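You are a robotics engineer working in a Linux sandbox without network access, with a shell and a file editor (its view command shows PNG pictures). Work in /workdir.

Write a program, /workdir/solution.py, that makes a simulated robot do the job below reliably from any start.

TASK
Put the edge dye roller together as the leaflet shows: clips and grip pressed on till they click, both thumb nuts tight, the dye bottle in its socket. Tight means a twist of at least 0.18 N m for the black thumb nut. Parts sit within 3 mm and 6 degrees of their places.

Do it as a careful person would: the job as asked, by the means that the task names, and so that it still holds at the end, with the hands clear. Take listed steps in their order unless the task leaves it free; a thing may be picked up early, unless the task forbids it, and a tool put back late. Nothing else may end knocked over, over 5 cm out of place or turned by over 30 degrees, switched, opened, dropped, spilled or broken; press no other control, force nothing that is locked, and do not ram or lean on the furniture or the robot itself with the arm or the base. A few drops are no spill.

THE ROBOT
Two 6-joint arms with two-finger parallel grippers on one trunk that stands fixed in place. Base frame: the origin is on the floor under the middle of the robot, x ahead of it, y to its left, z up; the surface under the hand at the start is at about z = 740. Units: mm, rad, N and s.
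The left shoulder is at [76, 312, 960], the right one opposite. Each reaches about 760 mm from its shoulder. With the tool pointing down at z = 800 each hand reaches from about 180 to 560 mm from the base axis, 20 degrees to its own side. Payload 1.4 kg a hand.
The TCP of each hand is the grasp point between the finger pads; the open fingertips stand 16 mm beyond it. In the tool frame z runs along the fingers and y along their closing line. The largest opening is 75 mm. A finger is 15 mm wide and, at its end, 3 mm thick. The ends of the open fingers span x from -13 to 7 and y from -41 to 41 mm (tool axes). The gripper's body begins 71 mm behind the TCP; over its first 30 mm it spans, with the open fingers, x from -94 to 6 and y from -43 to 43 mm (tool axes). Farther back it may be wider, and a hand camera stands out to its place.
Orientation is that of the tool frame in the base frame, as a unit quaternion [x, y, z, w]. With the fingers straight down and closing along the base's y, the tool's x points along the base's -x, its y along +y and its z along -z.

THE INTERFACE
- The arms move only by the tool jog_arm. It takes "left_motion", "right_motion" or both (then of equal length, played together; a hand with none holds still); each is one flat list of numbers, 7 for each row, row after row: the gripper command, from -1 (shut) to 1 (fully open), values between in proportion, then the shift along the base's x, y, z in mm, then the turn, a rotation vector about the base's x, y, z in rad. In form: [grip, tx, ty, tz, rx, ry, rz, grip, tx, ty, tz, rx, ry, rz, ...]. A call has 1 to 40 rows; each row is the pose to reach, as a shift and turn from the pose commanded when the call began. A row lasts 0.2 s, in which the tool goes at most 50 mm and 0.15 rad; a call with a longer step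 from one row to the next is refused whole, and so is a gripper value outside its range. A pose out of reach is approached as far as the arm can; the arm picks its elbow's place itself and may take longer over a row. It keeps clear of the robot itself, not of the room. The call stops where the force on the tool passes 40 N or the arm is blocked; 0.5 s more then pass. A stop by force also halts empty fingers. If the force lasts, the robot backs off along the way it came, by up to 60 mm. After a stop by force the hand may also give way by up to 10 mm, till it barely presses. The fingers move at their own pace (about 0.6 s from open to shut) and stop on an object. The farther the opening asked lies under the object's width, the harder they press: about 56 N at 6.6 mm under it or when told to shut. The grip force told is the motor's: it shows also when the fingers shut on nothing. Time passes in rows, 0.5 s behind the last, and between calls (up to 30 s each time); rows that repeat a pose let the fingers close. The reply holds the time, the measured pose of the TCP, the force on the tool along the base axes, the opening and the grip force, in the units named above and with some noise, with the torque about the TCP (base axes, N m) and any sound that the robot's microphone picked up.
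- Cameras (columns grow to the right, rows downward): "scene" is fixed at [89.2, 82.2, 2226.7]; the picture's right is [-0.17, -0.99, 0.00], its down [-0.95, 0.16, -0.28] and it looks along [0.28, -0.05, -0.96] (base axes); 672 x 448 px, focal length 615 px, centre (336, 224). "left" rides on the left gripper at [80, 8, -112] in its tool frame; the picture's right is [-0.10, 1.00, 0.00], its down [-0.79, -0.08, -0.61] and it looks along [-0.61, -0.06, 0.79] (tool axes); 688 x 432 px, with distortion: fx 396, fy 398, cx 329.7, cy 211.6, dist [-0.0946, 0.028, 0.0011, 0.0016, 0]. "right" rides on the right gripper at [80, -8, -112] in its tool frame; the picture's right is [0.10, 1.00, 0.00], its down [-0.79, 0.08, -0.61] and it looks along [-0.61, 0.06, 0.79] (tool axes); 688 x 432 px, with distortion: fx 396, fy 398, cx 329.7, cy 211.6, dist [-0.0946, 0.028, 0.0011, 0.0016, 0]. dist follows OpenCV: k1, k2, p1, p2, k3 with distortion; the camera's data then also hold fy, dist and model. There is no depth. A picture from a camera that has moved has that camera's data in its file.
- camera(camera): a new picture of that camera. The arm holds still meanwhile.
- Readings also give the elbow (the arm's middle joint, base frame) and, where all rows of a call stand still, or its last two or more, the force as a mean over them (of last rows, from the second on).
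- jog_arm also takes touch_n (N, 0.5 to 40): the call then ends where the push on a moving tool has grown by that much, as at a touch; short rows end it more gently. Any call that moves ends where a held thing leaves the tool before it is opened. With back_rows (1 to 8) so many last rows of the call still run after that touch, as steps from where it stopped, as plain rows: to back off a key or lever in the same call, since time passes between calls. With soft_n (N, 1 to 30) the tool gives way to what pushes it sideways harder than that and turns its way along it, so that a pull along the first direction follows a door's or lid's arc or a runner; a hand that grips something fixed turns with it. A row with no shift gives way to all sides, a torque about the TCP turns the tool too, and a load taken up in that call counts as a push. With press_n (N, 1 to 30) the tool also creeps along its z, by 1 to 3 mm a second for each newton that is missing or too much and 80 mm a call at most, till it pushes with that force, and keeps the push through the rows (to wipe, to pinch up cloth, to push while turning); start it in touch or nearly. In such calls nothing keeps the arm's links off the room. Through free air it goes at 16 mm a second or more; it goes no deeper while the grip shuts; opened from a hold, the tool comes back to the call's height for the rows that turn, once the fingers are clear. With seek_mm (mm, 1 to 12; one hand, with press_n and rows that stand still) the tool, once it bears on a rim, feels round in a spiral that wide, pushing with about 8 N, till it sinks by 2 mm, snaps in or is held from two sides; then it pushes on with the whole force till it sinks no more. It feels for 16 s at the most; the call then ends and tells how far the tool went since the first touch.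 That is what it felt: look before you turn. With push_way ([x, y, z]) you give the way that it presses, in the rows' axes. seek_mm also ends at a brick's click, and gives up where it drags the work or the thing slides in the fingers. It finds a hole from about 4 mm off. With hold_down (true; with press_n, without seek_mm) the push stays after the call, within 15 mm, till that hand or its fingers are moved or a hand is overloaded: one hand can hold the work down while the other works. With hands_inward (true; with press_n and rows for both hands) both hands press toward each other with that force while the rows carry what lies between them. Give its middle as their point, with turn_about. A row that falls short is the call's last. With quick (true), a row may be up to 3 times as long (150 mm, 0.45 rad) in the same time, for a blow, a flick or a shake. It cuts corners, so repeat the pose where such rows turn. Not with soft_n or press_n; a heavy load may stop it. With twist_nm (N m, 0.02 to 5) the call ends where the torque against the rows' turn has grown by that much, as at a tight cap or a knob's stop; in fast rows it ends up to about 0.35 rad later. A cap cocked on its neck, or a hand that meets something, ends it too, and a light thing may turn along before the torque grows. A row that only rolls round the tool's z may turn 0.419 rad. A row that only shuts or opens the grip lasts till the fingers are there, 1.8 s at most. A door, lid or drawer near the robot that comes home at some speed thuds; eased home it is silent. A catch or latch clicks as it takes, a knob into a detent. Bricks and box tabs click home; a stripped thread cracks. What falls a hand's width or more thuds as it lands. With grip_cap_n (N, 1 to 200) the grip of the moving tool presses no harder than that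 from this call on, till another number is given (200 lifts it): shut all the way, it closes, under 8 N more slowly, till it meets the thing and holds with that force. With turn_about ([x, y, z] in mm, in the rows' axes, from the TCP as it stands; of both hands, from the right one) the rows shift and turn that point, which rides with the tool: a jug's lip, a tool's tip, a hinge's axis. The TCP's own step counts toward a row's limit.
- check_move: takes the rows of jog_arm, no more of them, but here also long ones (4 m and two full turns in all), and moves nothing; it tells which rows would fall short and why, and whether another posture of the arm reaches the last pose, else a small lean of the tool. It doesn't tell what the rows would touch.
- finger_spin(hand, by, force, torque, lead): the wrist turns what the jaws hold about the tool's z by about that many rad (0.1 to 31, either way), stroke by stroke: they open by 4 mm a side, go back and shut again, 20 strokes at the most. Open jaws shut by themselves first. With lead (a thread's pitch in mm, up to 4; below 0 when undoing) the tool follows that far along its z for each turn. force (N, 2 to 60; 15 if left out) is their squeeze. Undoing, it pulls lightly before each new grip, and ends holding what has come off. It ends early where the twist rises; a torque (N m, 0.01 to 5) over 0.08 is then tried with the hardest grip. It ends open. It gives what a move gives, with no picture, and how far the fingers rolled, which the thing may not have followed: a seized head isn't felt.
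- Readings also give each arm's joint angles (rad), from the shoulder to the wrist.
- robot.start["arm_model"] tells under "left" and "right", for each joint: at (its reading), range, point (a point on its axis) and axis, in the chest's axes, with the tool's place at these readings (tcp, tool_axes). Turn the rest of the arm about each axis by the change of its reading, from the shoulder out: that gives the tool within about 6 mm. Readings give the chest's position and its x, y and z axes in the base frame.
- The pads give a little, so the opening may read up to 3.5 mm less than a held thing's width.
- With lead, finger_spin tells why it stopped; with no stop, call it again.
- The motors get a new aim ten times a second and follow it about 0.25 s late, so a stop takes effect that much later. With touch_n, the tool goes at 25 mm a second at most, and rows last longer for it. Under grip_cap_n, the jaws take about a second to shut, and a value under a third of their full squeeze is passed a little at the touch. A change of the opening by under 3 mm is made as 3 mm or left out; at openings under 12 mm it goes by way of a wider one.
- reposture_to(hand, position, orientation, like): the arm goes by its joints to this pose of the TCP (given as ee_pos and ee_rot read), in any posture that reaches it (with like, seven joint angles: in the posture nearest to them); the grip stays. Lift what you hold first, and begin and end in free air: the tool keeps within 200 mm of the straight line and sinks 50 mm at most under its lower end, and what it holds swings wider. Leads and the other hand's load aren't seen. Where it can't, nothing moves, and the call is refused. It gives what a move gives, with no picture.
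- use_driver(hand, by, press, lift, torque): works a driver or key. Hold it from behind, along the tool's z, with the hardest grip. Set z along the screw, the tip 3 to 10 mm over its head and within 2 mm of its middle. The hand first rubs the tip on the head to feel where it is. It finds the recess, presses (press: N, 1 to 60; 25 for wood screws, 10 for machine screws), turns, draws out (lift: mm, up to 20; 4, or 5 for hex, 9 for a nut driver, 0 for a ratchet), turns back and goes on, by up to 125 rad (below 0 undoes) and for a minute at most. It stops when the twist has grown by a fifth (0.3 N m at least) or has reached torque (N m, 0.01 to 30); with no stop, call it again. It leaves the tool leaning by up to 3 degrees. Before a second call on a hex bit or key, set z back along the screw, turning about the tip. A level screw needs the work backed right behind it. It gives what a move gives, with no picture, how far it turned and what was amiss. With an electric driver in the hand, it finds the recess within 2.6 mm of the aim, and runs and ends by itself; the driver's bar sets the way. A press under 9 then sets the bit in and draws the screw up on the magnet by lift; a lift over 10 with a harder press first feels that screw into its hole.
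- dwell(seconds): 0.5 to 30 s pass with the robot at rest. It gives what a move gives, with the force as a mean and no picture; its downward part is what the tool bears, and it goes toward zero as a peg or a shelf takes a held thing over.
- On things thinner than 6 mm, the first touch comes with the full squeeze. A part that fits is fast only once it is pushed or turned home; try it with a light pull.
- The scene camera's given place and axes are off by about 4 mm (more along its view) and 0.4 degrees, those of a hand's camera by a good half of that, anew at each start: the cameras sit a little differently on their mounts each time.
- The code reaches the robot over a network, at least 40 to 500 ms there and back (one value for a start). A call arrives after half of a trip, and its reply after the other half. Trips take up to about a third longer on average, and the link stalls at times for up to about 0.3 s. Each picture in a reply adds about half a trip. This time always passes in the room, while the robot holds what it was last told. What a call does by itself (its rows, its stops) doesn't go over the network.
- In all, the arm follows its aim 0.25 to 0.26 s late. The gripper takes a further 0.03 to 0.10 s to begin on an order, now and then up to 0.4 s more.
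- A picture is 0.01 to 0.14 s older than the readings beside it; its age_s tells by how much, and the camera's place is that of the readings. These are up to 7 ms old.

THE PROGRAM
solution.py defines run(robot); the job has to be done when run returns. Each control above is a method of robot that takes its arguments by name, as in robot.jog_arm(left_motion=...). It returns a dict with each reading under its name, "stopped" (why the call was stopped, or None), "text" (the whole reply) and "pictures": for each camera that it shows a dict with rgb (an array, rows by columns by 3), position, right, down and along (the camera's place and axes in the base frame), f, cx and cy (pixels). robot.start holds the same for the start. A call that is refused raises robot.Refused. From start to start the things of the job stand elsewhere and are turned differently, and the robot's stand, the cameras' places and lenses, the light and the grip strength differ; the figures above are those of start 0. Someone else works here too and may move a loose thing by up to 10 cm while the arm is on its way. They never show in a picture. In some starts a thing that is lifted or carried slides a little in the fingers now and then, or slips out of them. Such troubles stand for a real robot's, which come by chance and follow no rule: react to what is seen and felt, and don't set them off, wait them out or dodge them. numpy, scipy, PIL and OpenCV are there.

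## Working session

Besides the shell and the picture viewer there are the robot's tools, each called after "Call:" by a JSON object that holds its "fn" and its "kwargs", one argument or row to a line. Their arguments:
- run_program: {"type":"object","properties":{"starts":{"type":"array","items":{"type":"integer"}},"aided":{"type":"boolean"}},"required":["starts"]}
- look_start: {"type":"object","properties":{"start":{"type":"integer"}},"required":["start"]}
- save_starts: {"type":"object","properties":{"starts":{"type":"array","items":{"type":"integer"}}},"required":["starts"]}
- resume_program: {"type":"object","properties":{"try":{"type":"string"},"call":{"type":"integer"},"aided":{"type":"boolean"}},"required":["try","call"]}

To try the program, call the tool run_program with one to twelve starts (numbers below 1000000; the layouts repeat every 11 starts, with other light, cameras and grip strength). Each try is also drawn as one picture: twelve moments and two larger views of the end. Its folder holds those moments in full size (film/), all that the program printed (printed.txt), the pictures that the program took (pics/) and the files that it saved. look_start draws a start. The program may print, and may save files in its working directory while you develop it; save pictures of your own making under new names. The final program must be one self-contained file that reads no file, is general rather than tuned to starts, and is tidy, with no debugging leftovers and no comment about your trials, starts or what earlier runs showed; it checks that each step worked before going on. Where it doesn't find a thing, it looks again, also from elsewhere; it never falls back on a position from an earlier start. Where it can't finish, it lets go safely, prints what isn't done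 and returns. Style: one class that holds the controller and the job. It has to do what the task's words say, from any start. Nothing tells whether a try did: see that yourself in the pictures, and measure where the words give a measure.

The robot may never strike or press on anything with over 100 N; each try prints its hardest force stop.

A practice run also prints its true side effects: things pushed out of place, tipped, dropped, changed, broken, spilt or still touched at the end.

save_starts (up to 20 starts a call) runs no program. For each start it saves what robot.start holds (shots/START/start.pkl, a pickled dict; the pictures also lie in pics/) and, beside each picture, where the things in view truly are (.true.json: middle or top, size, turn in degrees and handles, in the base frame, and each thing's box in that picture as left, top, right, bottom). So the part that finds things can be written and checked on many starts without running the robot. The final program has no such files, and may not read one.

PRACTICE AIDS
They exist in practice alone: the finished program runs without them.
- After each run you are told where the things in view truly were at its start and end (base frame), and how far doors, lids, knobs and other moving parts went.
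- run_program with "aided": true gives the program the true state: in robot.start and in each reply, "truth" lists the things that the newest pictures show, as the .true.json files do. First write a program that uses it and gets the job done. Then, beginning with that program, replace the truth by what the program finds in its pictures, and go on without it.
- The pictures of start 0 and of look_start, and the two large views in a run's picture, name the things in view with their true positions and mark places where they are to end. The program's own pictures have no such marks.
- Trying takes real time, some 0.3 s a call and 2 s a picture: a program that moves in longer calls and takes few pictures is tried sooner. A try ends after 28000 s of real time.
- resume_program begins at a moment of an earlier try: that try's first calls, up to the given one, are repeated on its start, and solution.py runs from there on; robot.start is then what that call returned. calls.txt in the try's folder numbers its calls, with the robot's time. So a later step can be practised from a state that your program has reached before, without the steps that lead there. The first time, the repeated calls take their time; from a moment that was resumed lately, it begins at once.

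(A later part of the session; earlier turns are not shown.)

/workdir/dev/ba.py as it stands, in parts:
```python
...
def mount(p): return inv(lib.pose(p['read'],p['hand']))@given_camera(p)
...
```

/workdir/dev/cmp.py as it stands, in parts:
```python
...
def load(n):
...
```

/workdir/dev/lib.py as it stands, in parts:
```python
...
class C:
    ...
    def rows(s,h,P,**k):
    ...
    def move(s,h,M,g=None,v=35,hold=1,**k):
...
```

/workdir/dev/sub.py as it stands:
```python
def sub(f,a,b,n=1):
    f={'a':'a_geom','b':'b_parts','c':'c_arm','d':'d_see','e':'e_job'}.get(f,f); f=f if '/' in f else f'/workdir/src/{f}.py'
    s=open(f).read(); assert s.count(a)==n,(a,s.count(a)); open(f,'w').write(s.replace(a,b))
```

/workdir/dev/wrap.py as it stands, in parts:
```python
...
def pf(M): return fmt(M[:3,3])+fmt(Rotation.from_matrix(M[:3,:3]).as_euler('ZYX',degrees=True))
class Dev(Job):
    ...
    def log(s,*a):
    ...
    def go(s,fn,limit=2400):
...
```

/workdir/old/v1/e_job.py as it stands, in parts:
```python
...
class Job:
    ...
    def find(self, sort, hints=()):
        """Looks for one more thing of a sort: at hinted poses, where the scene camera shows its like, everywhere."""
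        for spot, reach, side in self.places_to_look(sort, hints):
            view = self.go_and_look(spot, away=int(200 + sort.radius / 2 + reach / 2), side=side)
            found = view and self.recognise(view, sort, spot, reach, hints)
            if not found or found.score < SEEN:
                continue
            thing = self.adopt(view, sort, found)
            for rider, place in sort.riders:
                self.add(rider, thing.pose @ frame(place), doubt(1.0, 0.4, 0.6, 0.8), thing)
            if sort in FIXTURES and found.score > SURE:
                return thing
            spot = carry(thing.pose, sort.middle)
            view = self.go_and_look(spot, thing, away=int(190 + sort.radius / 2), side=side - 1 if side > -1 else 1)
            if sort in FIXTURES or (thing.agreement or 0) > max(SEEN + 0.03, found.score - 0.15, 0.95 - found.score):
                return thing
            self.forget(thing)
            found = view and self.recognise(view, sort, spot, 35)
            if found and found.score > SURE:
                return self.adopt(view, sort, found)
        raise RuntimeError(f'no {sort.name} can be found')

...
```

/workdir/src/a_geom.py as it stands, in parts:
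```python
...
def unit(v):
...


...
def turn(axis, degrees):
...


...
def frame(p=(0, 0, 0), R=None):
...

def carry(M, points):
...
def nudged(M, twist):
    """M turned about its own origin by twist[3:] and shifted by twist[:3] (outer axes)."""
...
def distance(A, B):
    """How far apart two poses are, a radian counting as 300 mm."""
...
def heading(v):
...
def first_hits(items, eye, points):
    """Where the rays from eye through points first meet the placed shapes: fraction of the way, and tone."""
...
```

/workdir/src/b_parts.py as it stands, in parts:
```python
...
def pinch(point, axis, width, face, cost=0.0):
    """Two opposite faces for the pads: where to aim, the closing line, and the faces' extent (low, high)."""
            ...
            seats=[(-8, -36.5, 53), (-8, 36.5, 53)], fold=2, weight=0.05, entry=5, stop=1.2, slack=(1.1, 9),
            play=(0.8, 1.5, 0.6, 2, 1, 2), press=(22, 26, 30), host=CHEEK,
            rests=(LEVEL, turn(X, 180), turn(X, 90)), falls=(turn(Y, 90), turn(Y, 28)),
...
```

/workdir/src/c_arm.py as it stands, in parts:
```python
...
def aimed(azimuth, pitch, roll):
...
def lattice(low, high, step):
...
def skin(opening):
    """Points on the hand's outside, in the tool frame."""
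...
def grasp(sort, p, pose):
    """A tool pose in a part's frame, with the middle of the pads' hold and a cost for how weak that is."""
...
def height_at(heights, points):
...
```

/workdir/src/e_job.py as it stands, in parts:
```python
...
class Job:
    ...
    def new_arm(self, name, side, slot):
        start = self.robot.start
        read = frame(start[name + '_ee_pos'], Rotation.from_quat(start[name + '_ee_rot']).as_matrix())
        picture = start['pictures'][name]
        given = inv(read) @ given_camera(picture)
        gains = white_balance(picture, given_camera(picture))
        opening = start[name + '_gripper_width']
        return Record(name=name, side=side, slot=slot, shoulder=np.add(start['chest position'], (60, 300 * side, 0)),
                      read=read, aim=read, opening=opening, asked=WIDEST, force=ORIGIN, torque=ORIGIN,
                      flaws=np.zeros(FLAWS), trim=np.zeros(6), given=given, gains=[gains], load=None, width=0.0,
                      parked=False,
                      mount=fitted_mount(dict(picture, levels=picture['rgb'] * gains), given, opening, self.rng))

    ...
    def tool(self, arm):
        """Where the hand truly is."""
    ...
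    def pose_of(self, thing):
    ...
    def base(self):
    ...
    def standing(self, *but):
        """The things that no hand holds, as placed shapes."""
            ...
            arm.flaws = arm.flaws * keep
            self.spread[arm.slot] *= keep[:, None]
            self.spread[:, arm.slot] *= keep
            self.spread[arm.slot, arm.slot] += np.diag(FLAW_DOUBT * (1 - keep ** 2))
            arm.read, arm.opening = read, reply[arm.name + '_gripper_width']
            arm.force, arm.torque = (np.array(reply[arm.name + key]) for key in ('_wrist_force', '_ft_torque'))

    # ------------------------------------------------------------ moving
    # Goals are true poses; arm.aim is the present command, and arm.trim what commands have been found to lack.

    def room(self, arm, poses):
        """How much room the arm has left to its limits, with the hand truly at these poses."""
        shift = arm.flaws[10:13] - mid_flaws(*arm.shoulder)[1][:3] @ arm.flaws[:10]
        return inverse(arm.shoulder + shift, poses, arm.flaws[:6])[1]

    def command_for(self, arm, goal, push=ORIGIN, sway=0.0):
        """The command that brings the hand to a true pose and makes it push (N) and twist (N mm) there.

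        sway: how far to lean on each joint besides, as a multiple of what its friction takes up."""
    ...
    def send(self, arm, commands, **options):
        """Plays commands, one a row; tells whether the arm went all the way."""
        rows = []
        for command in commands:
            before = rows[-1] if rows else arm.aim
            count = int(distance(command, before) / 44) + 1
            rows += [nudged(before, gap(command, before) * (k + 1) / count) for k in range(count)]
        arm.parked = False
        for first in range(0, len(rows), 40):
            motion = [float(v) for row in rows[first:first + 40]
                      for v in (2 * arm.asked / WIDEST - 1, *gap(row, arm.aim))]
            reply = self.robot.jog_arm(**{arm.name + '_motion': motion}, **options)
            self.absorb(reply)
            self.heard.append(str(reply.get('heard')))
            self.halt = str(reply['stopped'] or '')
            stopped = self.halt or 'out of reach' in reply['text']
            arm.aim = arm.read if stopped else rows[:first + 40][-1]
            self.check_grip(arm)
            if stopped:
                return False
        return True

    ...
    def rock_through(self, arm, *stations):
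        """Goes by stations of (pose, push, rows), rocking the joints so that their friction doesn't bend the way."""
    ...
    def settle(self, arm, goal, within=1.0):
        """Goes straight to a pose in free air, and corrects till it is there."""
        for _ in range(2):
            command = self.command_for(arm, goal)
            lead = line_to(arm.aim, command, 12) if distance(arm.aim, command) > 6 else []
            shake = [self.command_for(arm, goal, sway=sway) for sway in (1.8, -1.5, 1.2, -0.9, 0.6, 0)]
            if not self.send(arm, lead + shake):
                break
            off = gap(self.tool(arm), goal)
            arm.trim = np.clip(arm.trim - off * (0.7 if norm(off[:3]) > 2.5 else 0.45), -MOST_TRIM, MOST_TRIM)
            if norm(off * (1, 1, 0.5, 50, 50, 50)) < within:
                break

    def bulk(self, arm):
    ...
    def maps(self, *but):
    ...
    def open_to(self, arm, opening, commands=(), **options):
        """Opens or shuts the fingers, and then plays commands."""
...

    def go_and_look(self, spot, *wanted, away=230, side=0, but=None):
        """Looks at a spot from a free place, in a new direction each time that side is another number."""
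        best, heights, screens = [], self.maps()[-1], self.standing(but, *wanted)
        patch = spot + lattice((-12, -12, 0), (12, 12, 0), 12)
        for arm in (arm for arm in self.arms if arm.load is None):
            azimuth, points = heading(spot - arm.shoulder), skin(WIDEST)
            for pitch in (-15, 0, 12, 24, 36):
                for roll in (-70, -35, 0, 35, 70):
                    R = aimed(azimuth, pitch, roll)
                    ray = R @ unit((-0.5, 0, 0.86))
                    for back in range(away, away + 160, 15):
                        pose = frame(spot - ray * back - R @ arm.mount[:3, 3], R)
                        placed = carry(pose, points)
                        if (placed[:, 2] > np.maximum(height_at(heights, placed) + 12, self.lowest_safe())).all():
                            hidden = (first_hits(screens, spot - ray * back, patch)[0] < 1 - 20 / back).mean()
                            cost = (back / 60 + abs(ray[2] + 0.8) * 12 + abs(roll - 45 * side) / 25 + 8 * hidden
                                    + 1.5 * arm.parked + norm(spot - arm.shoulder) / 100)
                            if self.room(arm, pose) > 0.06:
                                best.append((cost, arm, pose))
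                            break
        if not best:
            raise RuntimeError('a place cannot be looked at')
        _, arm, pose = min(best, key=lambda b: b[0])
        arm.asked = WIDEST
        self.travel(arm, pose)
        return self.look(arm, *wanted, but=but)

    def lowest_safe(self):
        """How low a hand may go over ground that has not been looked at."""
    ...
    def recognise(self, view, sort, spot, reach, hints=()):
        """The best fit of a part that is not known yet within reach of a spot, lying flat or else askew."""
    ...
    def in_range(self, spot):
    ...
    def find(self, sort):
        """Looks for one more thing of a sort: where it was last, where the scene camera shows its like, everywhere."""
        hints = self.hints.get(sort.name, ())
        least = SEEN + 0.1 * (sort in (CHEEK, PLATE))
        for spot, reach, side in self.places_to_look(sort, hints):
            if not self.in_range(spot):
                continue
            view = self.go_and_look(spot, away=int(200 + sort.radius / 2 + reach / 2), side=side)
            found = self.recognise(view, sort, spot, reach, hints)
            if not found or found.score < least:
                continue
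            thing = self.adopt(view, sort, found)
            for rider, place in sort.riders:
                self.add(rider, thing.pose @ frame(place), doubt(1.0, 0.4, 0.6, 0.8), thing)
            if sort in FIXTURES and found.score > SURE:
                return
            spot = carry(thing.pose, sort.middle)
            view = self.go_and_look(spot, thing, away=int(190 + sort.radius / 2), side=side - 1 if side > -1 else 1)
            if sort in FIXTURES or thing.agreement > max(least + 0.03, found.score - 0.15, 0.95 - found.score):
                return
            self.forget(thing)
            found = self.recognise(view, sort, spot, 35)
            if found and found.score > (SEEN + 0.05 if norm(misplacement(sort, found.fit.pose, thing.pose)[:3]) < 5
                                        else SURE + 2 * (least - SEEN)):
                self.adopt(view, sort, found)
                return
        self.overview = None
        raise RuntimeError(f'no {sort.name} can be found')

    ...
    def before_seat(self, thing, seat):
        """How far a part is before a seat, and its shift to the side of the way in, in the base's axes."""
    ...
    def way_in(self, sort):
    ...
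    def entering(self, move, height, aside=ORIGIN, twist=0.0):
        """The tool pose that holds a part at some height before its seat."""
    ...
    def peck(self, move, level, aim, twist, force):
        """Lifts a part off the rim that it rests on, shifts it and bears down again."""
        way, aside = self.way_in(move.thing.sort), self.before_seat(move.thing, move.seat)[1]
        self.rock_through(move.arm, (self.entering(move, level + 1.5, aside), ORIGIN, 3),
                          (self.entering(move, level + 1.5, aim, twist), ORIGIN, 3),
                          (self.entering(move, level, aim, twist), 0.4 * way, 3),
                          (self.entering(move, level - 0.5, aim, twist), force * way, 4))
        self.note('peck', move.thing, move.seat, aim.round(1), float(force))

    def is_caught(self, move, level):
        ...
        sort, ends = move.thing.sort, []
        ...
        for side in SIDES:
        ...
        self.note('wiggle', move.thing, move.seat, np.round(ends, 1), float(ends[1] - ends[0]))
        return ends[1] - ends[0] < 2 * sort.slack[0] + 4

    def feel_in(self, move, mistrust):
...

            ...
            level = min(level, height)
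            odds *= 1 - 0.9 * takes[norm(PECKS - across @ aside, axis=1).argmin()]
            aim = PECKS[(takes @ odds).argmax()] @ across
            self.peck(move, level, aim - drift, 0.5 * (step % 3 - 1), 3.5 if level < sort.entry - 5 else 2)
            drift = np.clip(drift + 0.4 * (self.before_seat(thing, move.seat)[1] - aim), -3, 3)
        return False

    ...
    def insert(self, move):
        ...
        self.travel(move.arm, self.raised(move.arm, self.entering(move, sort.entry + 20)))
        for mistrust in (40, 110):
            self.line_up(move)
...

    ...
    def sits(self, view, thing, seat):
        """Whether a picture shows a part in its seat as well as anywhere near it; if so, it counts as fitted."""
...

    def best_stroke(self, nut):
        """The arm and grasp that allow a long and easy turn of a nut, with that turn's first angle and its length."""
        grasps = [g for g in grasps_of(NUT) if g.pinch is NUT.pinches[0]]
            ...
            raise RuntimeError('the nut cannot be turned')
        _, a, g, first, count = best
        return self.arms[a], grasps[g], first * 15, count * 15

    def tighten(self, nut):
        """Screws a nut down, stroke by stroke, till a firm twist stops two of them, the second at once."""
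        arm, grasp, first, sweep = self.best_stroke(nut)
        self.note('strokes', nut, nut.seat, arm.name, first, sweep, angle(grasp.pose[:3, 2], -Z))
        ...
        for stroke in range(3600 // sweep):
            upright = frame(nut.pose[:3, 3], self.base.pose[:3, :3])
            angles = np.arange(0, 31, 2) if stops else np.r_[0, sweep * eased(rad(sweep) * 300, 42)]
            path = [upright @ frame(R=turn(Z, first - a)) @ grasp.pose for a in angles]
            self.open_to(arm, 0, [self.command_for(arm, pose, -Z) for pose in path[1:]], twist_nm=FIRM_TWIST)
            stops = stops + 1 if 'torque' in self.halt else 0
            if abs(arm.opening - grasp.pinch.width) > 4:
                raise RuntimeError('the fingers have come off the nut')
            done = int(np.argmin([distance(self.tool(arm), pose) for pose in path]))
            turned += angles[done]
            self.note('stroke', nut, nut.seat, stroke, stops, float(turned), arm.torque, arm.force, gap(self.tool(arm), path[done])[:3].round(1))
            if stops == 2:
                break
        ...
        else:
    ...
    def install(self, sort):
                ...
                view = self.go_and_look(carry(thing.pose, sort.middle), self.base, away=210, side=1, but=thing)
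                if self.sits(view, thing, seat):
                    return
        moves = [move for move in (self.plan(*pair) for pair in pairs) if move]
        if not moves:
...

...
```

```bash
cd /workdir; cat > tmp/e50.py <<'E'
exec(open('dev/sub.py').read())
# 1 viewpoint
sub('e','''    def go_and_look(self, spot, *wanted, away=230, side=0, but=None):
        """Looks at a spot from a free place, in a new direction each time that side is another number."""
        best, heights, screens = [], self.maps()[-1], self.standing(but, *wanted)
        patch = spot + lattice((-12, -12, 0), (12, 12, 0), 12)
        for arm in (arm for arm in self.arms if arm.load is None):
            azimuth, points = heading(spot - arm.shoulder), skin(WIDEST)
            for pitch in (-15, 0, 12, 24, 36):
                for roll in (-70, -35, 0, 35, 70):
                    R = aimed(azimuth, pitch, roll)
                    ray = R @ unit((-0.5, 0, 0.86))
                    for back in range(away, away + 160, 15):
                        pose = frame(spot - ray * back - R @ arm.mount[:3, 3], R)
                        placed = carry(pose, points)
                        if (placed[:, 2] > np.maximum(height_at(heights, placed) + 12, self.lowest_safe())).all():
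                            hidden = (first_hits(screens, spot - ray * back, patch)[0] < 1 - 20 / back).mean()
                            cost = (back / 60 + abs(ray[2] + 0.8) * 12 + abs(roll - 45 * side) / 25 + 8 * hidden
                                    + 1.5 * arm.parked + norm(spot - arm.shoulder) / 100)
                            if self.room(arm, pose) > 0.06:
                                best.append((cost, arm, pose))
                            break
        if not best:
            raise RuntimeError('a place cannot be looked at')
        _, arm, pose = min(best, key=lambda b: b[0])
        arm.asked = WIDEST
''','''    def viewpoints(self, spot, away, side, screens):
        """Free places from which an empty hand sees a spot, at least so far away, as (cost, arm, pose)."""
        heights, points = self.maps()[-1], skin(WIDEST)
        patch = spot + lattice((-12, -12, 0), (12, 12, 0), 12)
        for arm, pitch, roll in product(self.arms, (-15, 0, 12, 24, 36), (-70, -35, 0, 35, 70)):
            R = aimed(heading(spot - arm.shoulder), pitch, roll)
            ray = R @ unit((-0.5, 0, 0.86))
            for back in () if arm.load else range(away, away + 160, 15):
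                pose = frame(spot - ray * back - R @ arm.mount[:3, 3], R)
                placed = carry(pose, points)
                if (placed[:, 2] > np.maximum(height_at(heights, placed) + 12, self.lowest_safe())).all():
                    hidden = (first_hits(screens, spot - ray * back, patch)[0] < 1 - 20 / back).mean()
                    if self.room(arm, pose) > 0.06:
                        yield (back / 60 + abs(ray[2] + 0.8) * 12 + abs(roll - 45 * side) / 25 + 8 * hidden
                               + 1.5 * arm.parked + norm(spot - arm.shoulder) / 100), arm, pose
                        break

    def go_and_look(self, spot, *wanted, away=230, side=0, but=None):
        """Looks at a spot, in a new direction each time that side is another number; None if it can't be seen."""
        choices = list(self.viewpoints(spot, away, side, self.standing(but, *wanted)))
        if not choices:
            return None
        _, arm, pose = min(choices, key=lambda choice: choice[0])
        arm.asked = WIDEST
''')
sub('e','''            if not self.in_range(spot):
                continue
            view = self.go_and_look(spot, away=int(200 + sort.radius / 2 + reach / 2), side=side)
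            found = self.recognise(view, sort, spot, reach, hints)
''','''            view = self.in_range(spot) and self.go_and_look(spot, away=int(200 + (sort.radius + reach) / 2), side=side)
            found = view and self.recognise(view, sort, spot, reach, hints)
''')
sub('e','''            found = self.recognise(view, sort, spot, 35)
''','''            found = view and self.recognise(view, sort, spot, 35)
''')
sub('e','''                if self.sits(view, thing, seat):
                    return
''','''                if view and self.sits(view, thing, seat):
                    return
''')
# 2 nut
sub('e','''        return ends[1] - ends[0] < 2 * sort.slack[0] + 4
''','''        return ends[1] - ends[0] < (3.5 if sort is NUT and level > sort.stop + 2.5 else 2 * sort.slack[0] + 4)
''')
# 3 strokes
sub('e','''        _, a, g, first, count = best
        return self.arms[a], grasps[g], first * 15, count * 15
''','''        _, a, g, first, count = best
        angles = first * 15 - np.arange(0, count * 15 + 1, 5)
        room = self.room(self.arms[a], np.array([self.turning(nut, grasps[g], each) for each in angles]))
        angles = angles[room > min(0.3, 0.6 * room.max())]
        return self.arms[a], grasps[g], angles[0], angles[0] - angles[-1]
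''')
sub('e','''    def best_stroke(self, nut):
''','''    def turning(self, nut, grasp, degrees):
        """The tool pose that holds a nut at some angle about its stud."""
        return frame(nut.pose[:3, 3], self.base.pose[:3, :3] @ turn(Z, degrees)) @ grasp.pose

    def best_stroke(self, nut):
''')
sub('e','''            upright = frame(nut.pose[:3, 3], self.base.pose[:3, :3])
''','')
sub('e','''            path = [upright @ frame(R=turn(Z, first - a)) @ grasp.pose for a in angles]
''','''            path = [self.turning(nut, grasp, first - each) for each in angles]
''')
sub('e','''            if abs(arm.opening - grasp.pinch.width) > 4:
                raise RuntimeError('the fingers have come off the nut')
            done = int(np.argmin([distance(self.tool(arm), pose) for pose in path]))
''','''            done = int(np.argmin([distance(self.tool(arm), pose) for pose in path]))
            if abs(arm.opening - grasp.pinch.width) > 4 or norm(gap(self.tool(arm), path[done])[:3]) > 15:
                raise RuntimeError('the fingers have come off the nut')
''')
sub('e','''parked=False,
''','''parked=False, adrift=False,
''')
sub('e','''            stopped = self.halt or 'out of reach' in reply['text']
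            arm.aim = arm.read if stopped else rows[:first + 40][-1]
''','''            stopped = self.halt or 'out of reach' in reply['text']
            arm.aim = arm.read if stopped else rows[:first + 40][-1]
            arm.adrift = not self.halt if stopped else arm.adrift
''')
sub('e','''        for _ in range(2):
            command = self.command_for(arm, goal)
''','''        for _ in range(2 + arm.adrift):
            command = self.command_for(arm, goal)
''')
sub('e','''            off = gap(self.tool(arm), goal)
            arm.trim =''','''            off = gap(self.tool(arm), goal)
            if arm.adrift:
                arm.aim, arm.adrift = nudged(arm.aim, off), False
                continue
            arm.trim =''')
sub('e','''    # Goals are true poses; arm.aim is the present command, and arm.trim what commands have been found to lack.
''','''    # Goals are true poses; arm.aim is the present command, and arm.trim what commands have been found to lack.
    # An arm is adrift after a command out of its reach: what it aims for then has to be found from where it settles.
''')
# 4 peck
sub('e','''        """Lifts a part off the rim that it rests on, shifts it and bears down again."""
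        way, aside = self.way_in(move.thing.sort), self.before_seat(move.thing, move.seat)[1]
        self.rock_through(move.arm, (self.entering(move, level + 1.5, aside), ORIGIN, 3),
                          (self.entering(move, level + 1.5, aim, twist), ORIGIN, 3),
                          (self.entering(move, level, aim, twist), 0.4 * way, 3),
                          (self.entering(move, level - 0.5, aim, twist), force * way, 4))
''','''        """Lifts a part off the rim that it rests on, shifts it, bears down again and twists it to and fro."""
        way, aside = self.way_in(move.thing.sort), self.before_seat(move.thing, move.seat)[1]
        self.rock_through(move.arm, (self.entering(move, level + 1.5, aside), ORIGIN, 3),
                          (self.entering(move, level + 1.5, aim), ORIGIN, 3),
                          (self.entering(move, level, aim), 0.4 * way, 3),
                          *[(self.entering(move, level - 0.5, aim, twist * k), force * way, 4)
                            for k in ((0, 1, -1, 0) if twist else (0,))])
''')
sub('e','''            odds *= 1 - 0.9 * takes''','''            odds *= 1 - 0.75 * takes''')
sub('e','''            self.peck(move, level, aim - drift, 0.5 * (step % 3 - 1), 3.5 if level < sort.entry - 5 else 2)
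''','''            twist = np.clip(step - 3, 0, 3) * 25 / max(sort.radius, 35)
            self.peck(move, level, aim - drift, twist, 3.5 if level < sort.entry - 5 else 2)
''')
sub('e','for mistrust in (40, 110):','for mistrust in (40, 110, 60):')
# 5
sub('b','press=(22, 26, 30)','press=(22, 26, 30, 34)')
E
python3 tmp/e50.py && (timeout 400 python3 dev/sim.py 6 2>&1 | tail -5; grep -c . runs/sim6/log.txt; grep 'MISHAP\|strokes\|END' runs/sim6/log.txt | cut -c1-160); awk 'length>120' src/*.py | grep -v 'self.note(' | cut -c1-150
```

```text
356
[362 709s] strokes nut 0 (-0.3 0.1 5.4)(-0.6 0.5 0.0) left 250 190 7.5
[418 866s] strokes nut 1 (0.2 0.3 5.4)(0.4 0.8 0.0) left 195 75 37.5
[501 1068s] END cpu 69
    (7, 41, 16), (10, 60, -60), (-102, 60, -45), (-90, 45, -215), (0, 45, -215), (106, 24, -100), (106, 24, -138))], float)
            fit = align(picture, camera, sort.laden, pose, own_doubt + rows @ self.spread @ rows.T, others, self.rng, pose)
            grasps = grasps + [Record(pose=inv(thing.pose), pinch=Record(width=thing.arm.width), spot=sort.middle, cost=0)]
        ray = unit(carry(inv(self.base.pose), [self.pose_of(thing)[:3, 3], self.camera_of(move.arm)[:3, 3]]).T @ (1, -1))
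                    if sum(t.seat is not None and (t.finished or sort is not NUT) for t in self.known(sort)) < len(sort.seats)]
```

```bash
cd /workdir; cat tmp/t35.py | head -30; grep -B3 -A3 'slipped' runs/01[4589]_start*/log.txt | grep -v '  pic' | cut -c6-190 | head -60
```

```text
exec(open('/workdir/tmp/t33.py').read().split("w=sys")[0])
import warnings; warnings.simplefilter('ignore')
w=sys.argv[1]; sort=KINDS[w]; r=np.random.default_rng(1)
for run in [f'018_start{s}' for s in (121,122,123,124,125,126,128,130,131)]:
  for rep in range(2):
    j=at(run,'PICK '+w); t=j.loose(sort)[0]; maps=j.maps(t); a,b=t.pose[:3,3].copy(),j.base.pose[:3,3]
    R={'cheek':turn(X,r.choice((90,-90))),'roller':turn(X,r.choice((0,24,-33)))}.get(w,LEVEL)
    for k in range(300):
        p=a+(b-a)*r.uniform(0,1)+r.normal(size=3)*25*(1+k/60); t.pose=resting(sort,turn(Z,r.normal()*30)@R,np.r_[p[:2],740.])
        if height_at(maps[1],carry(t.pose,sort.form.rows[:,0])).max()<TABLE+3: break
    else: continue
    out=[]; t0=time.time(); p0=pf(t.pose)
    for i in range(5):
        m=j.plan(t,0)
        if m is None: out.append('NONE'); break
        out.append(f'{m.arm.name[0]}{m.cost:.0f}')
        if m.seat is not None: break
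        t.pose=m.goal
    print(run,p0,*out,f'{time.time()-t0:.0f}s')
014_start5/log.txt-[110 272s]    !! stopped in row 11 (left hand): the held thing left the tool; the commanded pose is now the measured one
014_start5/log.txt:[110 272s] LOST cheek has slipped out
014_start5/log.txt:[110 272s] MISHAP the cheek has slipped out
014_start5/log.txt-[111 275s] == find the cheek
014_start5/log.txt-[113 276s] recognise cheek (503 291 772) 50 0.82 (500.2 290.8 748.8)(-1.1 -0.4 0.0) 

015_start111/log.txt-[51 135s] held open 50.9 vs plan (-0.6 0.0 0.2)(0.3 -0.1 0.1)
015_start111/log.txt-[52 142s]    !! stopped in row 31 (right hand): the held thing left the tool; the commanded pose is now the measured one
015_start111/log.txt:[52 142s] LOST trough has slipped out
015_start111/log.txt:[52 142s] MISHAP the trough has slipped out
015_start111/log.txt-[53 145s] == find the trough
015_start111/log.txt-[55 147s] recognise trough (484 -200 766) 50 0.79 (488.3 -198.7 763.4)(145.8 1.6 3.4) askew

015_start115/log.txt-[316 628s]    !! stopped in row 11 (right hand): the held thing left the tool; the commanded pose is now the measured one
015_start115/log.txt:[316 628s] LOST plate has slipped out
015_start115/log.txt:[316 628s] MISHAP the plate has slipped out
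015_start115/log.txt-[317 631s] == find the plate
015_start115/log.txt-[319 632s] recognise plate (500 -446 763) 50 0.88 (492.5 -442.3 762.8)(-20.9 0.1 -0.5) 

018_start129/log.txt-[140 279s] held open 9.3 vs plan (-1.5 0.1 -0.0)(0.0 -0.3 -0.4)
018_start129/log.txt-[141 283s]    !! stopped in row 15 (left hand): the held thing left the tool; the commanded pose is now the measured one
018_start129/log.txt:[141 283s] LOST cheek has slipped out
018_start129/log.txt:[141 283s] MISHAP the cheek has slipped out
018_start129/log.txt-[142 286s] == find the cheek
018_start129/log.txt-[144 288s] recognise cheek (534 -12 775) 50 0.27 (572.6 20.1 751.0)(-55.2 -0.2 -0.1) 

019_start140/log.txt-[657 1543s] held open 15.7 vs plan (0.4 -0.1 0.1)(-0.1 0.4 -0.1)
019_start140/log.txt-[658 1546s]    !! stopped in row 10 (right hand): the held thing left the tool; the commanded pose is now the measured one
019_start140/log.txt:[658 1546s] LOST nut has slipped out
019_start140/log.txt:[658 1546s] MISHAP the nut has slipped out
019_start140/log.txt-[659 1549s] == find the nut
019_start140/log.txt-[661 1552s] recognise nut (382 -60 758) 50 0.68 (376.5 -57.7 764.9)(-0.1 0.1 -180.0) 
```

```bash
cd /workdir; sed -e "s/'roller':turn(X,r.choice((0,24,-33)))}/'roller':turn(X,r.choice((0,24,-33))),'wiper':turn(Y,r.choice((90,-90))),'fence':turn(X,r.choice((90,-144))),'trough':turn(X,r.choice((90,180)))}/" -e "s/(121,122,123,124,125,126,128,130,131)/(121,122,123,126,128,131)/" tmp/t35.py > tmp/t44.py; (timeout 280 python3 tmp/t44.py wiper > tmp/o1.txt 2>&1 &  timeout 280 python3 tmp/t44.py fence > tmp/o2.txt 2>&1; wait); tail -n 14 tmp/o1.txt tmp/o2.txt | cut -c1-150
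```

```text
==> tmp/o1.txt <==
018_start121 (649.6 79.2 742.3)(17.7 -90.0 0.0) NONE 1s
018_start121 (598.9 188.6 742.3)(-3.8 90.0 0.0) NONE 1s
018_start122 (628.7 -119.4 742.3)(25.8 90.0 0.0) NONE 1s
018_start122 (642.1 -81.4 742.3)(40.0 -90.0 0.0) NONE 1s
018_start123 (676.9 332.9 742.3)(-9.9 90.0 0.0) NONE 1s
018_start123 (645.2 330.0 742.3)(-30.1 -90.0 0.0) NONE 1s
018_start126 (601.0 82.6 742.3)(54.8 -90.0 0.0) NONE 1s
018_start126 (637.3 232.8 742.3)(13.0 90.0 0.0) NONE 1s
018_start128 (621.8 261.1 742.3)(-25.3 90.0 0.0) NONE 1s
018_start128 (639.1 236.3 742.3)(-0.7 -90.0 0.0) NONE 1s
018_start131 (561.9 312.2 742.3)(41.5 90.0 0.0) NONE 1s
018_start131 (615.5 535.8 742.3)(-33.2 90.0 0.0) NONE 1s

==> tmp/o2.txt <==
018_start121 (547.6 -200.3 751.1)(-3.8 -0.0 -144.0) NONE 0s
018_start121 (558.9 -184.2 753.5)(1.2 0.0 90.0) NONE 0s
018_start122 (478.1 -343.0 753.5)(-8.4 0.0 90.0) NONE 0s
018_start122 (449.9 -741.3 751.1)(0.8 0.0 -144.0) NONE 0s
018_start123 (461.5 -185.2 753.5)(56.9 0.0 90.0) NONE 0s
018_start123 (567.5 -139.3 753.5)(28.5 0.0 90.0) NONE 0s
018_start126 (460.8 -182.2 753.5)(-15.9 0.0 90.0) NONE 0s
018_start126 (514.3 -197.9 753.5)(-1.2 0.0 90.0) NONE 0s
018_start128 (651.9 -90.4 751.1)(25.3 0.0 -144.0) NONE 0s
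018_start128 (480.7 -415.7 753.5)(2.9 0.0 90.0) NONE 0s
018_start131 (410.2 21.2 753.5)(51.2 0.0 90.0) NONE 0s
018_start131 (432.9 49.6 753.5)(13.1 0.0 90.0) NONE 0s
```

```bash
cd /workdir; cat >> dev/wrap.py <<'E'
class Dropper(Dev):
    """lets go of one part on its way, to practise the recovery"""
    def insert(s,move):
        s.count=getattr(s,'count',Counter()); s.count[move.thing.sort.name]+=1
        s.armed=s.drop is not None and s.drop[0]==move.thing.sort.name and s.count[s.drop[0]]==s.drop[2]
        try: return Dev.insert(s,move)
        finally: s.armed=False
    def send(s,arm,commands,**o):
        if getattr(s,'armed',False) and arm.load and len(commands)>8:
            s.armed=False; k=max(1,int(len(commands)*s.drop[1])); s.drop=None
            Job.send(s,arm,commands[:k]); load=arm.load; s.log('DROP',load.sort.name,pf(s.pose_of(load)))
            arm.load=None; s.open_to(arm,arm.opening+12); s.send(arm,[arm.aim]*2); arm.load=load; s.open_to(arm,0)
        return Job.send(s,arm,commands,**o)
E
cat > solution.py <<'E'
exec(open('/workdir/dev/wrap.py').read())
DROPS={143:('cheek',.5,1),144:('trough',.5,1),145:('roller',.5,1),146:('cheek',.75,1),147:('plate',.5,1),148:('grip',.6,1),151:('cheek',.4,2),152:('fence',.5,1),153:('cheek',.3,1),154:('bottle',.5,1)}
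def run(robot):
    j=Dropper(robot); j.drop=DROPS.get(int(os.getcwd().split('start')[-1])); j.go(j.work,3300)
E
cat dev/sim.py | head -60; cat dev/env.py
```

```text
"""offline kinematic mock with a crude renderer; usage: sim.py START [method]"""
exec(open('/workdir/dev/wrap.py').read())
BASES={10:(482.5,199),1:(483,-199),8:(533,-50),6:(534,50),0:(533,-50),2:(533,0),3:(533,-50),4:(533,-50),5:(533,-50),7:(583,50),9:(533,50)}
def layout(st):
    f=f'/workdir/dev/layout{st}.pkl'
    if os.path.exists(f): return [[KINDS[n],M] for n,M in pickle.load(open(f,'rb'))]
    T=json.load(open(f'/workdir/shots/{st}/pics/000_scene.true.json'))['things']; W=[[BASE,frame((*BASES[st],740))]]
    for x in T:
        s=NAMES[x['name']]; R=turn(Z,x['yaw']+90)
        if s is WIPER or s is PLATE:
            b=PARTS_BOARD if s is WIPER else ROLLER_REST; q=[p for r,p in b.riders if r is s][0]
            M=frame(np.r_[(x['centre']-R@np.array(q,float))[:2],740],R); W.append([b,M]); W+=[[r,M@frame(p)] for r,p in b.riders]
        if s in LOOSE:
            if x['tilt']>60: R=R@turn(X,90 if x['tilt']<130 else 180)
            W.append([s,resting(s,R,np.r_[x['centre'][:2],x['foot_top_z'][0]])])
    return W
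RAYS={}
def render(p,cam,items):
    h,w=p['rgb'].shape[:2]; key=(p['f'],p['cx'])
    if key not in RAYS:
        r=sight(p,np.eye(4),np.stack(np.meshgrid(np.arange(w),np.arange(h)),-1).reshape(-1,2)).reshape(h,w,3); RAYS[key]=r.astype('f')
    rays=RAYS[key]; im=np.tile(np.float32(TONES['table']),(h,w,1)); zb=np.full((h,w),1e9,'f'); eye=cam[:3,3]
    for form,M in items:
        for so in form.solids:
            C=carry(M,so.corners); px,d=project(p,cam,C)
            if d.min()<4: continue
            lo=np.clip(px.min(0)-8,0,(w,h)).astype(int); hi=np.clip(px.max(0)+9,0,(w,h)).astype(int)
            if (hi-lo).min()<1: continue
            sl=np.s_[lo[1]:hi[1],lo[0]:hi[0]]; L=inv(M)@cam; n=(so.planes[:,:3]@L[:3,:3]).astype('f')
            slope=rays[sl]@n.T+1e-9; t=-(so.planes[:,:3]@L[:3,3]+so.planes[:,3]).astype('f')/slope
            ent=np.where(slope<0,t,0); k=ent.argmax(-1); e=ent.max(-1); hit=(e<np.where(slope>0,t,1e9).min(-1))&(e<zb[sl])&(e>0)
            tone=np.nan_to_num(np.array(TONES[so.tone],float),nan=150); sh=0.75+0.3*(so.planes[:,:3]@M[:3,:3].T)@unit((0.5,0.3,0.8))
            zb[sl][hit]=e[hit]; im[sl][hit]=sh[k[hit],None]*tone
    return np.clip(cv2.GaussianBlur(im,(0,0),0.8)+rng.normal(size=im.shape)*1.5,0,255).astype(np.uint8)
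class Sim:
    class Refused(Exception): pass
    def __init__(s,st):
        s.start=pickle.load(open(f'/workdir/shots/{st}/start.pkl','rb')); s.W=layout(st%11); s.st={k:v for k,v in s.start.items() if k!='pictures'}; s.st['text']=''
        s.cmd={h:lib.pose(s.st,h) for h in('left','right')}; s.mount={h:inv(s.cmd[h])@given_camera(s.start['pictures'][h]) for h in s.cmd}
        s.at=dict(s.cmd); s.held={h:None for h in s.cmd}; s.w={h:75. for h in s.cmd}; s.n=0; s.turns={}
        s.start=dict(s.start,pictures={h:s.camera(h)['pictures'][h] for h in('left','right','scene')})
    def camera(s,camera):
        p=dict(s.start['pictures'][camera]); items=[(k.form,M) for k,M in s.W]
        if camera=='scene': cam=given_camera(p)
        else:
            cam=s.at[camera]@s.mount[camera]; p.update(position=cam[:3,3],right=cam[:3,0],down=cam[:3,1],along=cam[:3,2]); items+=hand_items(s.at[camera],s.w[camera])[1:]
        p['rgb']=render(p,cam,items); s.n+=1; s.st['clock']+=.3
        return {'pictures':{camera:p},'text':'','stopped':None}
    def seated(s,t): return any(norm((s.W[0][1]@q-t[1])[:3,3])<2 for q in t[0].seats)
    def jog_arm(s,left_motion=None,right_motion=None,**k):
        s.n+=1; s.st=dict(s.st,text='',stopped=None,heard=None)
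        for h,m in(('left',left_motion),('right',right_motion)):
            if m is None: continue
            m=np.array(m).reshape(-1,7); assert 0<len(m)<=40 and abs(m[:,0]).max()<=1; M0=prev=s.cmd[h]; s.st['clock']+=len(m)*.2+.8
            for r in m:
                F=nudged(M0,r[1:]); g=gap(F,prev); assert norm(g[:3])<50 and norm(g[3:])<.15,'step'
                if inverse(lib.SH[h],F)[1]<-.03: print('unreachable row',s.n,h,F[:3,3])
                prev=F; ask=(r[0]+1)*37.5
                if s.held[h] and ask>s.w[h]+1: s.held[h]=None
                if not s.held[h]:
import sys,os; sys.path.insert(0,'/workdir/dev'); os.environ['OPENBLAS_NUM_THREADS']='1'
import lib,pickle,time,json,glob
for _f in sorted(glob.glob('/workdir/src/*.py')): exec(compile(open(_f).read(),_f,'exec'))
np.set_printoptions(precision=2,suppress=True,linewidth=200)
rng=np.random.default_rng(0)
def draw(p,cam,items,scene,sc=2,col=(255,0,255),im=None):
    if im is None: im=cv2.resize(p['rgb'],None,fx=sc,fy=sc,interpolation=cv2.INTER_CUBIC)
    for f,M in items:
        for q in outline(p,cam,f,M,scene).pixels: cv2.circle(im,tuple(((q+.5)*sc*16-8).round().astype(int)),11,col,-1,cv2.LINE_AA,4)
    return im
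def show(ims,out='/workdir/tmp/a.png',cols=2,flip=False):
    ims=[(i[::-1,::-1] if flip else i) for i in ims]
    H=max(i.shape[0] for i in ims);W=max(i.shape[1] for i in ims)
    ims=[np.pad(i,((0,H-i.shape[0]),(0,W-i.shape[1]),(0,0))) for i in ims]
    while len(ims)%cols: ims.append(ims[0]*0)
    cv2.imwrite(out,np.vstack([np.hstack(ims[i:i+cols]) for i in range(0,len(ims),cols)])[:,:,::-1])
NAMES={'dye trough':TROUGH,'small dye bottle':BOTTLE,'bearing cheek':CHEEK,'black wiper bar':WIPER,'brass roller':ROLLER,'steel work plate':PLATE,'blue guide fence':FENCE,'red bearing clip':CLIP,'black turning grip':GRIP,'black thumb nut':NUT,'roller parts board':PARTS_BOARD,'roller rest':ROLLER_REST}
```

```bash
cd /workdir; tail -12 dev/sim.py | cut -c1-220; sed -e "s/j=Dev(\(.*\))/j=Dropper(\1); j.drop=('trough',.5,1)/" dev/sim.py > tmp/sim_drop.py; diff dev/sim.py tmp/sim_drop.py | cut -c1-250
```

```text
                        if norm(np.cross(was,t[0].way))<4 and norm(was)<25:
                            if over>0: F=shifted(F,-t[0].way*over)
                            side=d-t[0].way*(d@t[0].way)
                            if was@t[0].way>-t[0].entry: F=shifted(F,np.clip(side,-.8,.8)-side); F=frame(F[:3,3],F[:3,:3]) if over<3 or t[0] is NUT else shifted(t[1]@inv(s.held[h][1]),0)
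                            if over>8 and t[0].press: s.st['heard']='snap'
                    F=shifted(F,Z*max(0,740-lowest(t[0].form,F@s.held[h][1]))); t[1]=F@s.held[h][1]
            s.cmd[h]=prev; s.at[h]=F; s.st[h+'_ee_pos']=list(F[:3,3]); s.st[h+'_ee_rot']=list(Rotation.from_matrix(F[:3,:3]).as_quat()); s.st[h+'_gripper_width']=s.w[h]
        return s.st
if __name__=='__main__':
    st=int(sys.argv[1]); d=f'/workdir/runs/sim{st}'; os.system(f'rm -rf {d}'); os.makedirs(d); os.chdir(d); sim=Sim(st); sim.n=0
    j=Dev(sim)
    j.go(j.work,int(sys.argv[2]) if len(sys.argv)>2 else 550)
85c85
<     j=Dev(sim)
---
>     j=Dropper(sim); j.drop=('trough',.5,1)
```

```bash
cd /workdir; timeout 200 python3 tmp/sim_drop.py 3 40 2>&1 | tail -4 | cut -c1-200; grep -v '^       pic' runs/sim3/log.txt | grep -A8 'PICK trough' | cut -c1-160 | head -20
```

```text
    def h(*a): raise SystemExit('WATCHDOG')
               ^^^^^^^^^^^^^^^^^^^^^^^^^^^^
SystemExit: WATCHDOG

[38 93s] PICK trough (500.1 472.0 739.3)(53.2 -0.2 0.5) left seat 0 cost 2.5 w 52 skew (0 0 0) z (0.36 0.49 -0.79) x (-0.48 -0.63 -0.61) -> z (0.61 0.00 -0.79) 
[48 109s] held open 51 vs plan (-0.6 0.0 -0.6)(-0.0 0.1 -0.0)
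[49 113s] DROP trough (595.9 248.2 865.8)(-151.6 0.4 -0.2)
[56 127s] lined up trough 0 (-0.1 0.1 20.1)(-0.0 -0.0 0.1) 0 F (0.5 0.3 0.0) lag (0.0 -0.0 0.0)
[57 129s] lower trough 0 (0.0 -0.0 15.1)(-0.0 -0.0 0.0) F (0.5 0.3 0.0) lag (0.0 -0.0 0.0)
[58 131s] lower trough 0 (0.0 -0.0 10.1)(-0.0 -0.0 0.0) F (0.5 0.3 0.0) lag (0.0 -0.0 0.0)
[59 134s] lower trough 0 (-1.7 1.1 2.6)(0.2 0.4 -0.0) F (0.5 0.3 0.0) lag (0.0 -0.0 0.0)
[60 136s] lower trough 0 (-1.7 1.1 -4.9)(0.2 0.4 -0.0) F (0.5 0.3 0.0) lag (0.0 -0.0 0.0)
[61 139s] lower trough 0 (-1.7 1.1 -12.4)(0.2 0.4 -0.0) F (0.5 0.3 0.0) lag (0.0 -0.0 0.0)
```

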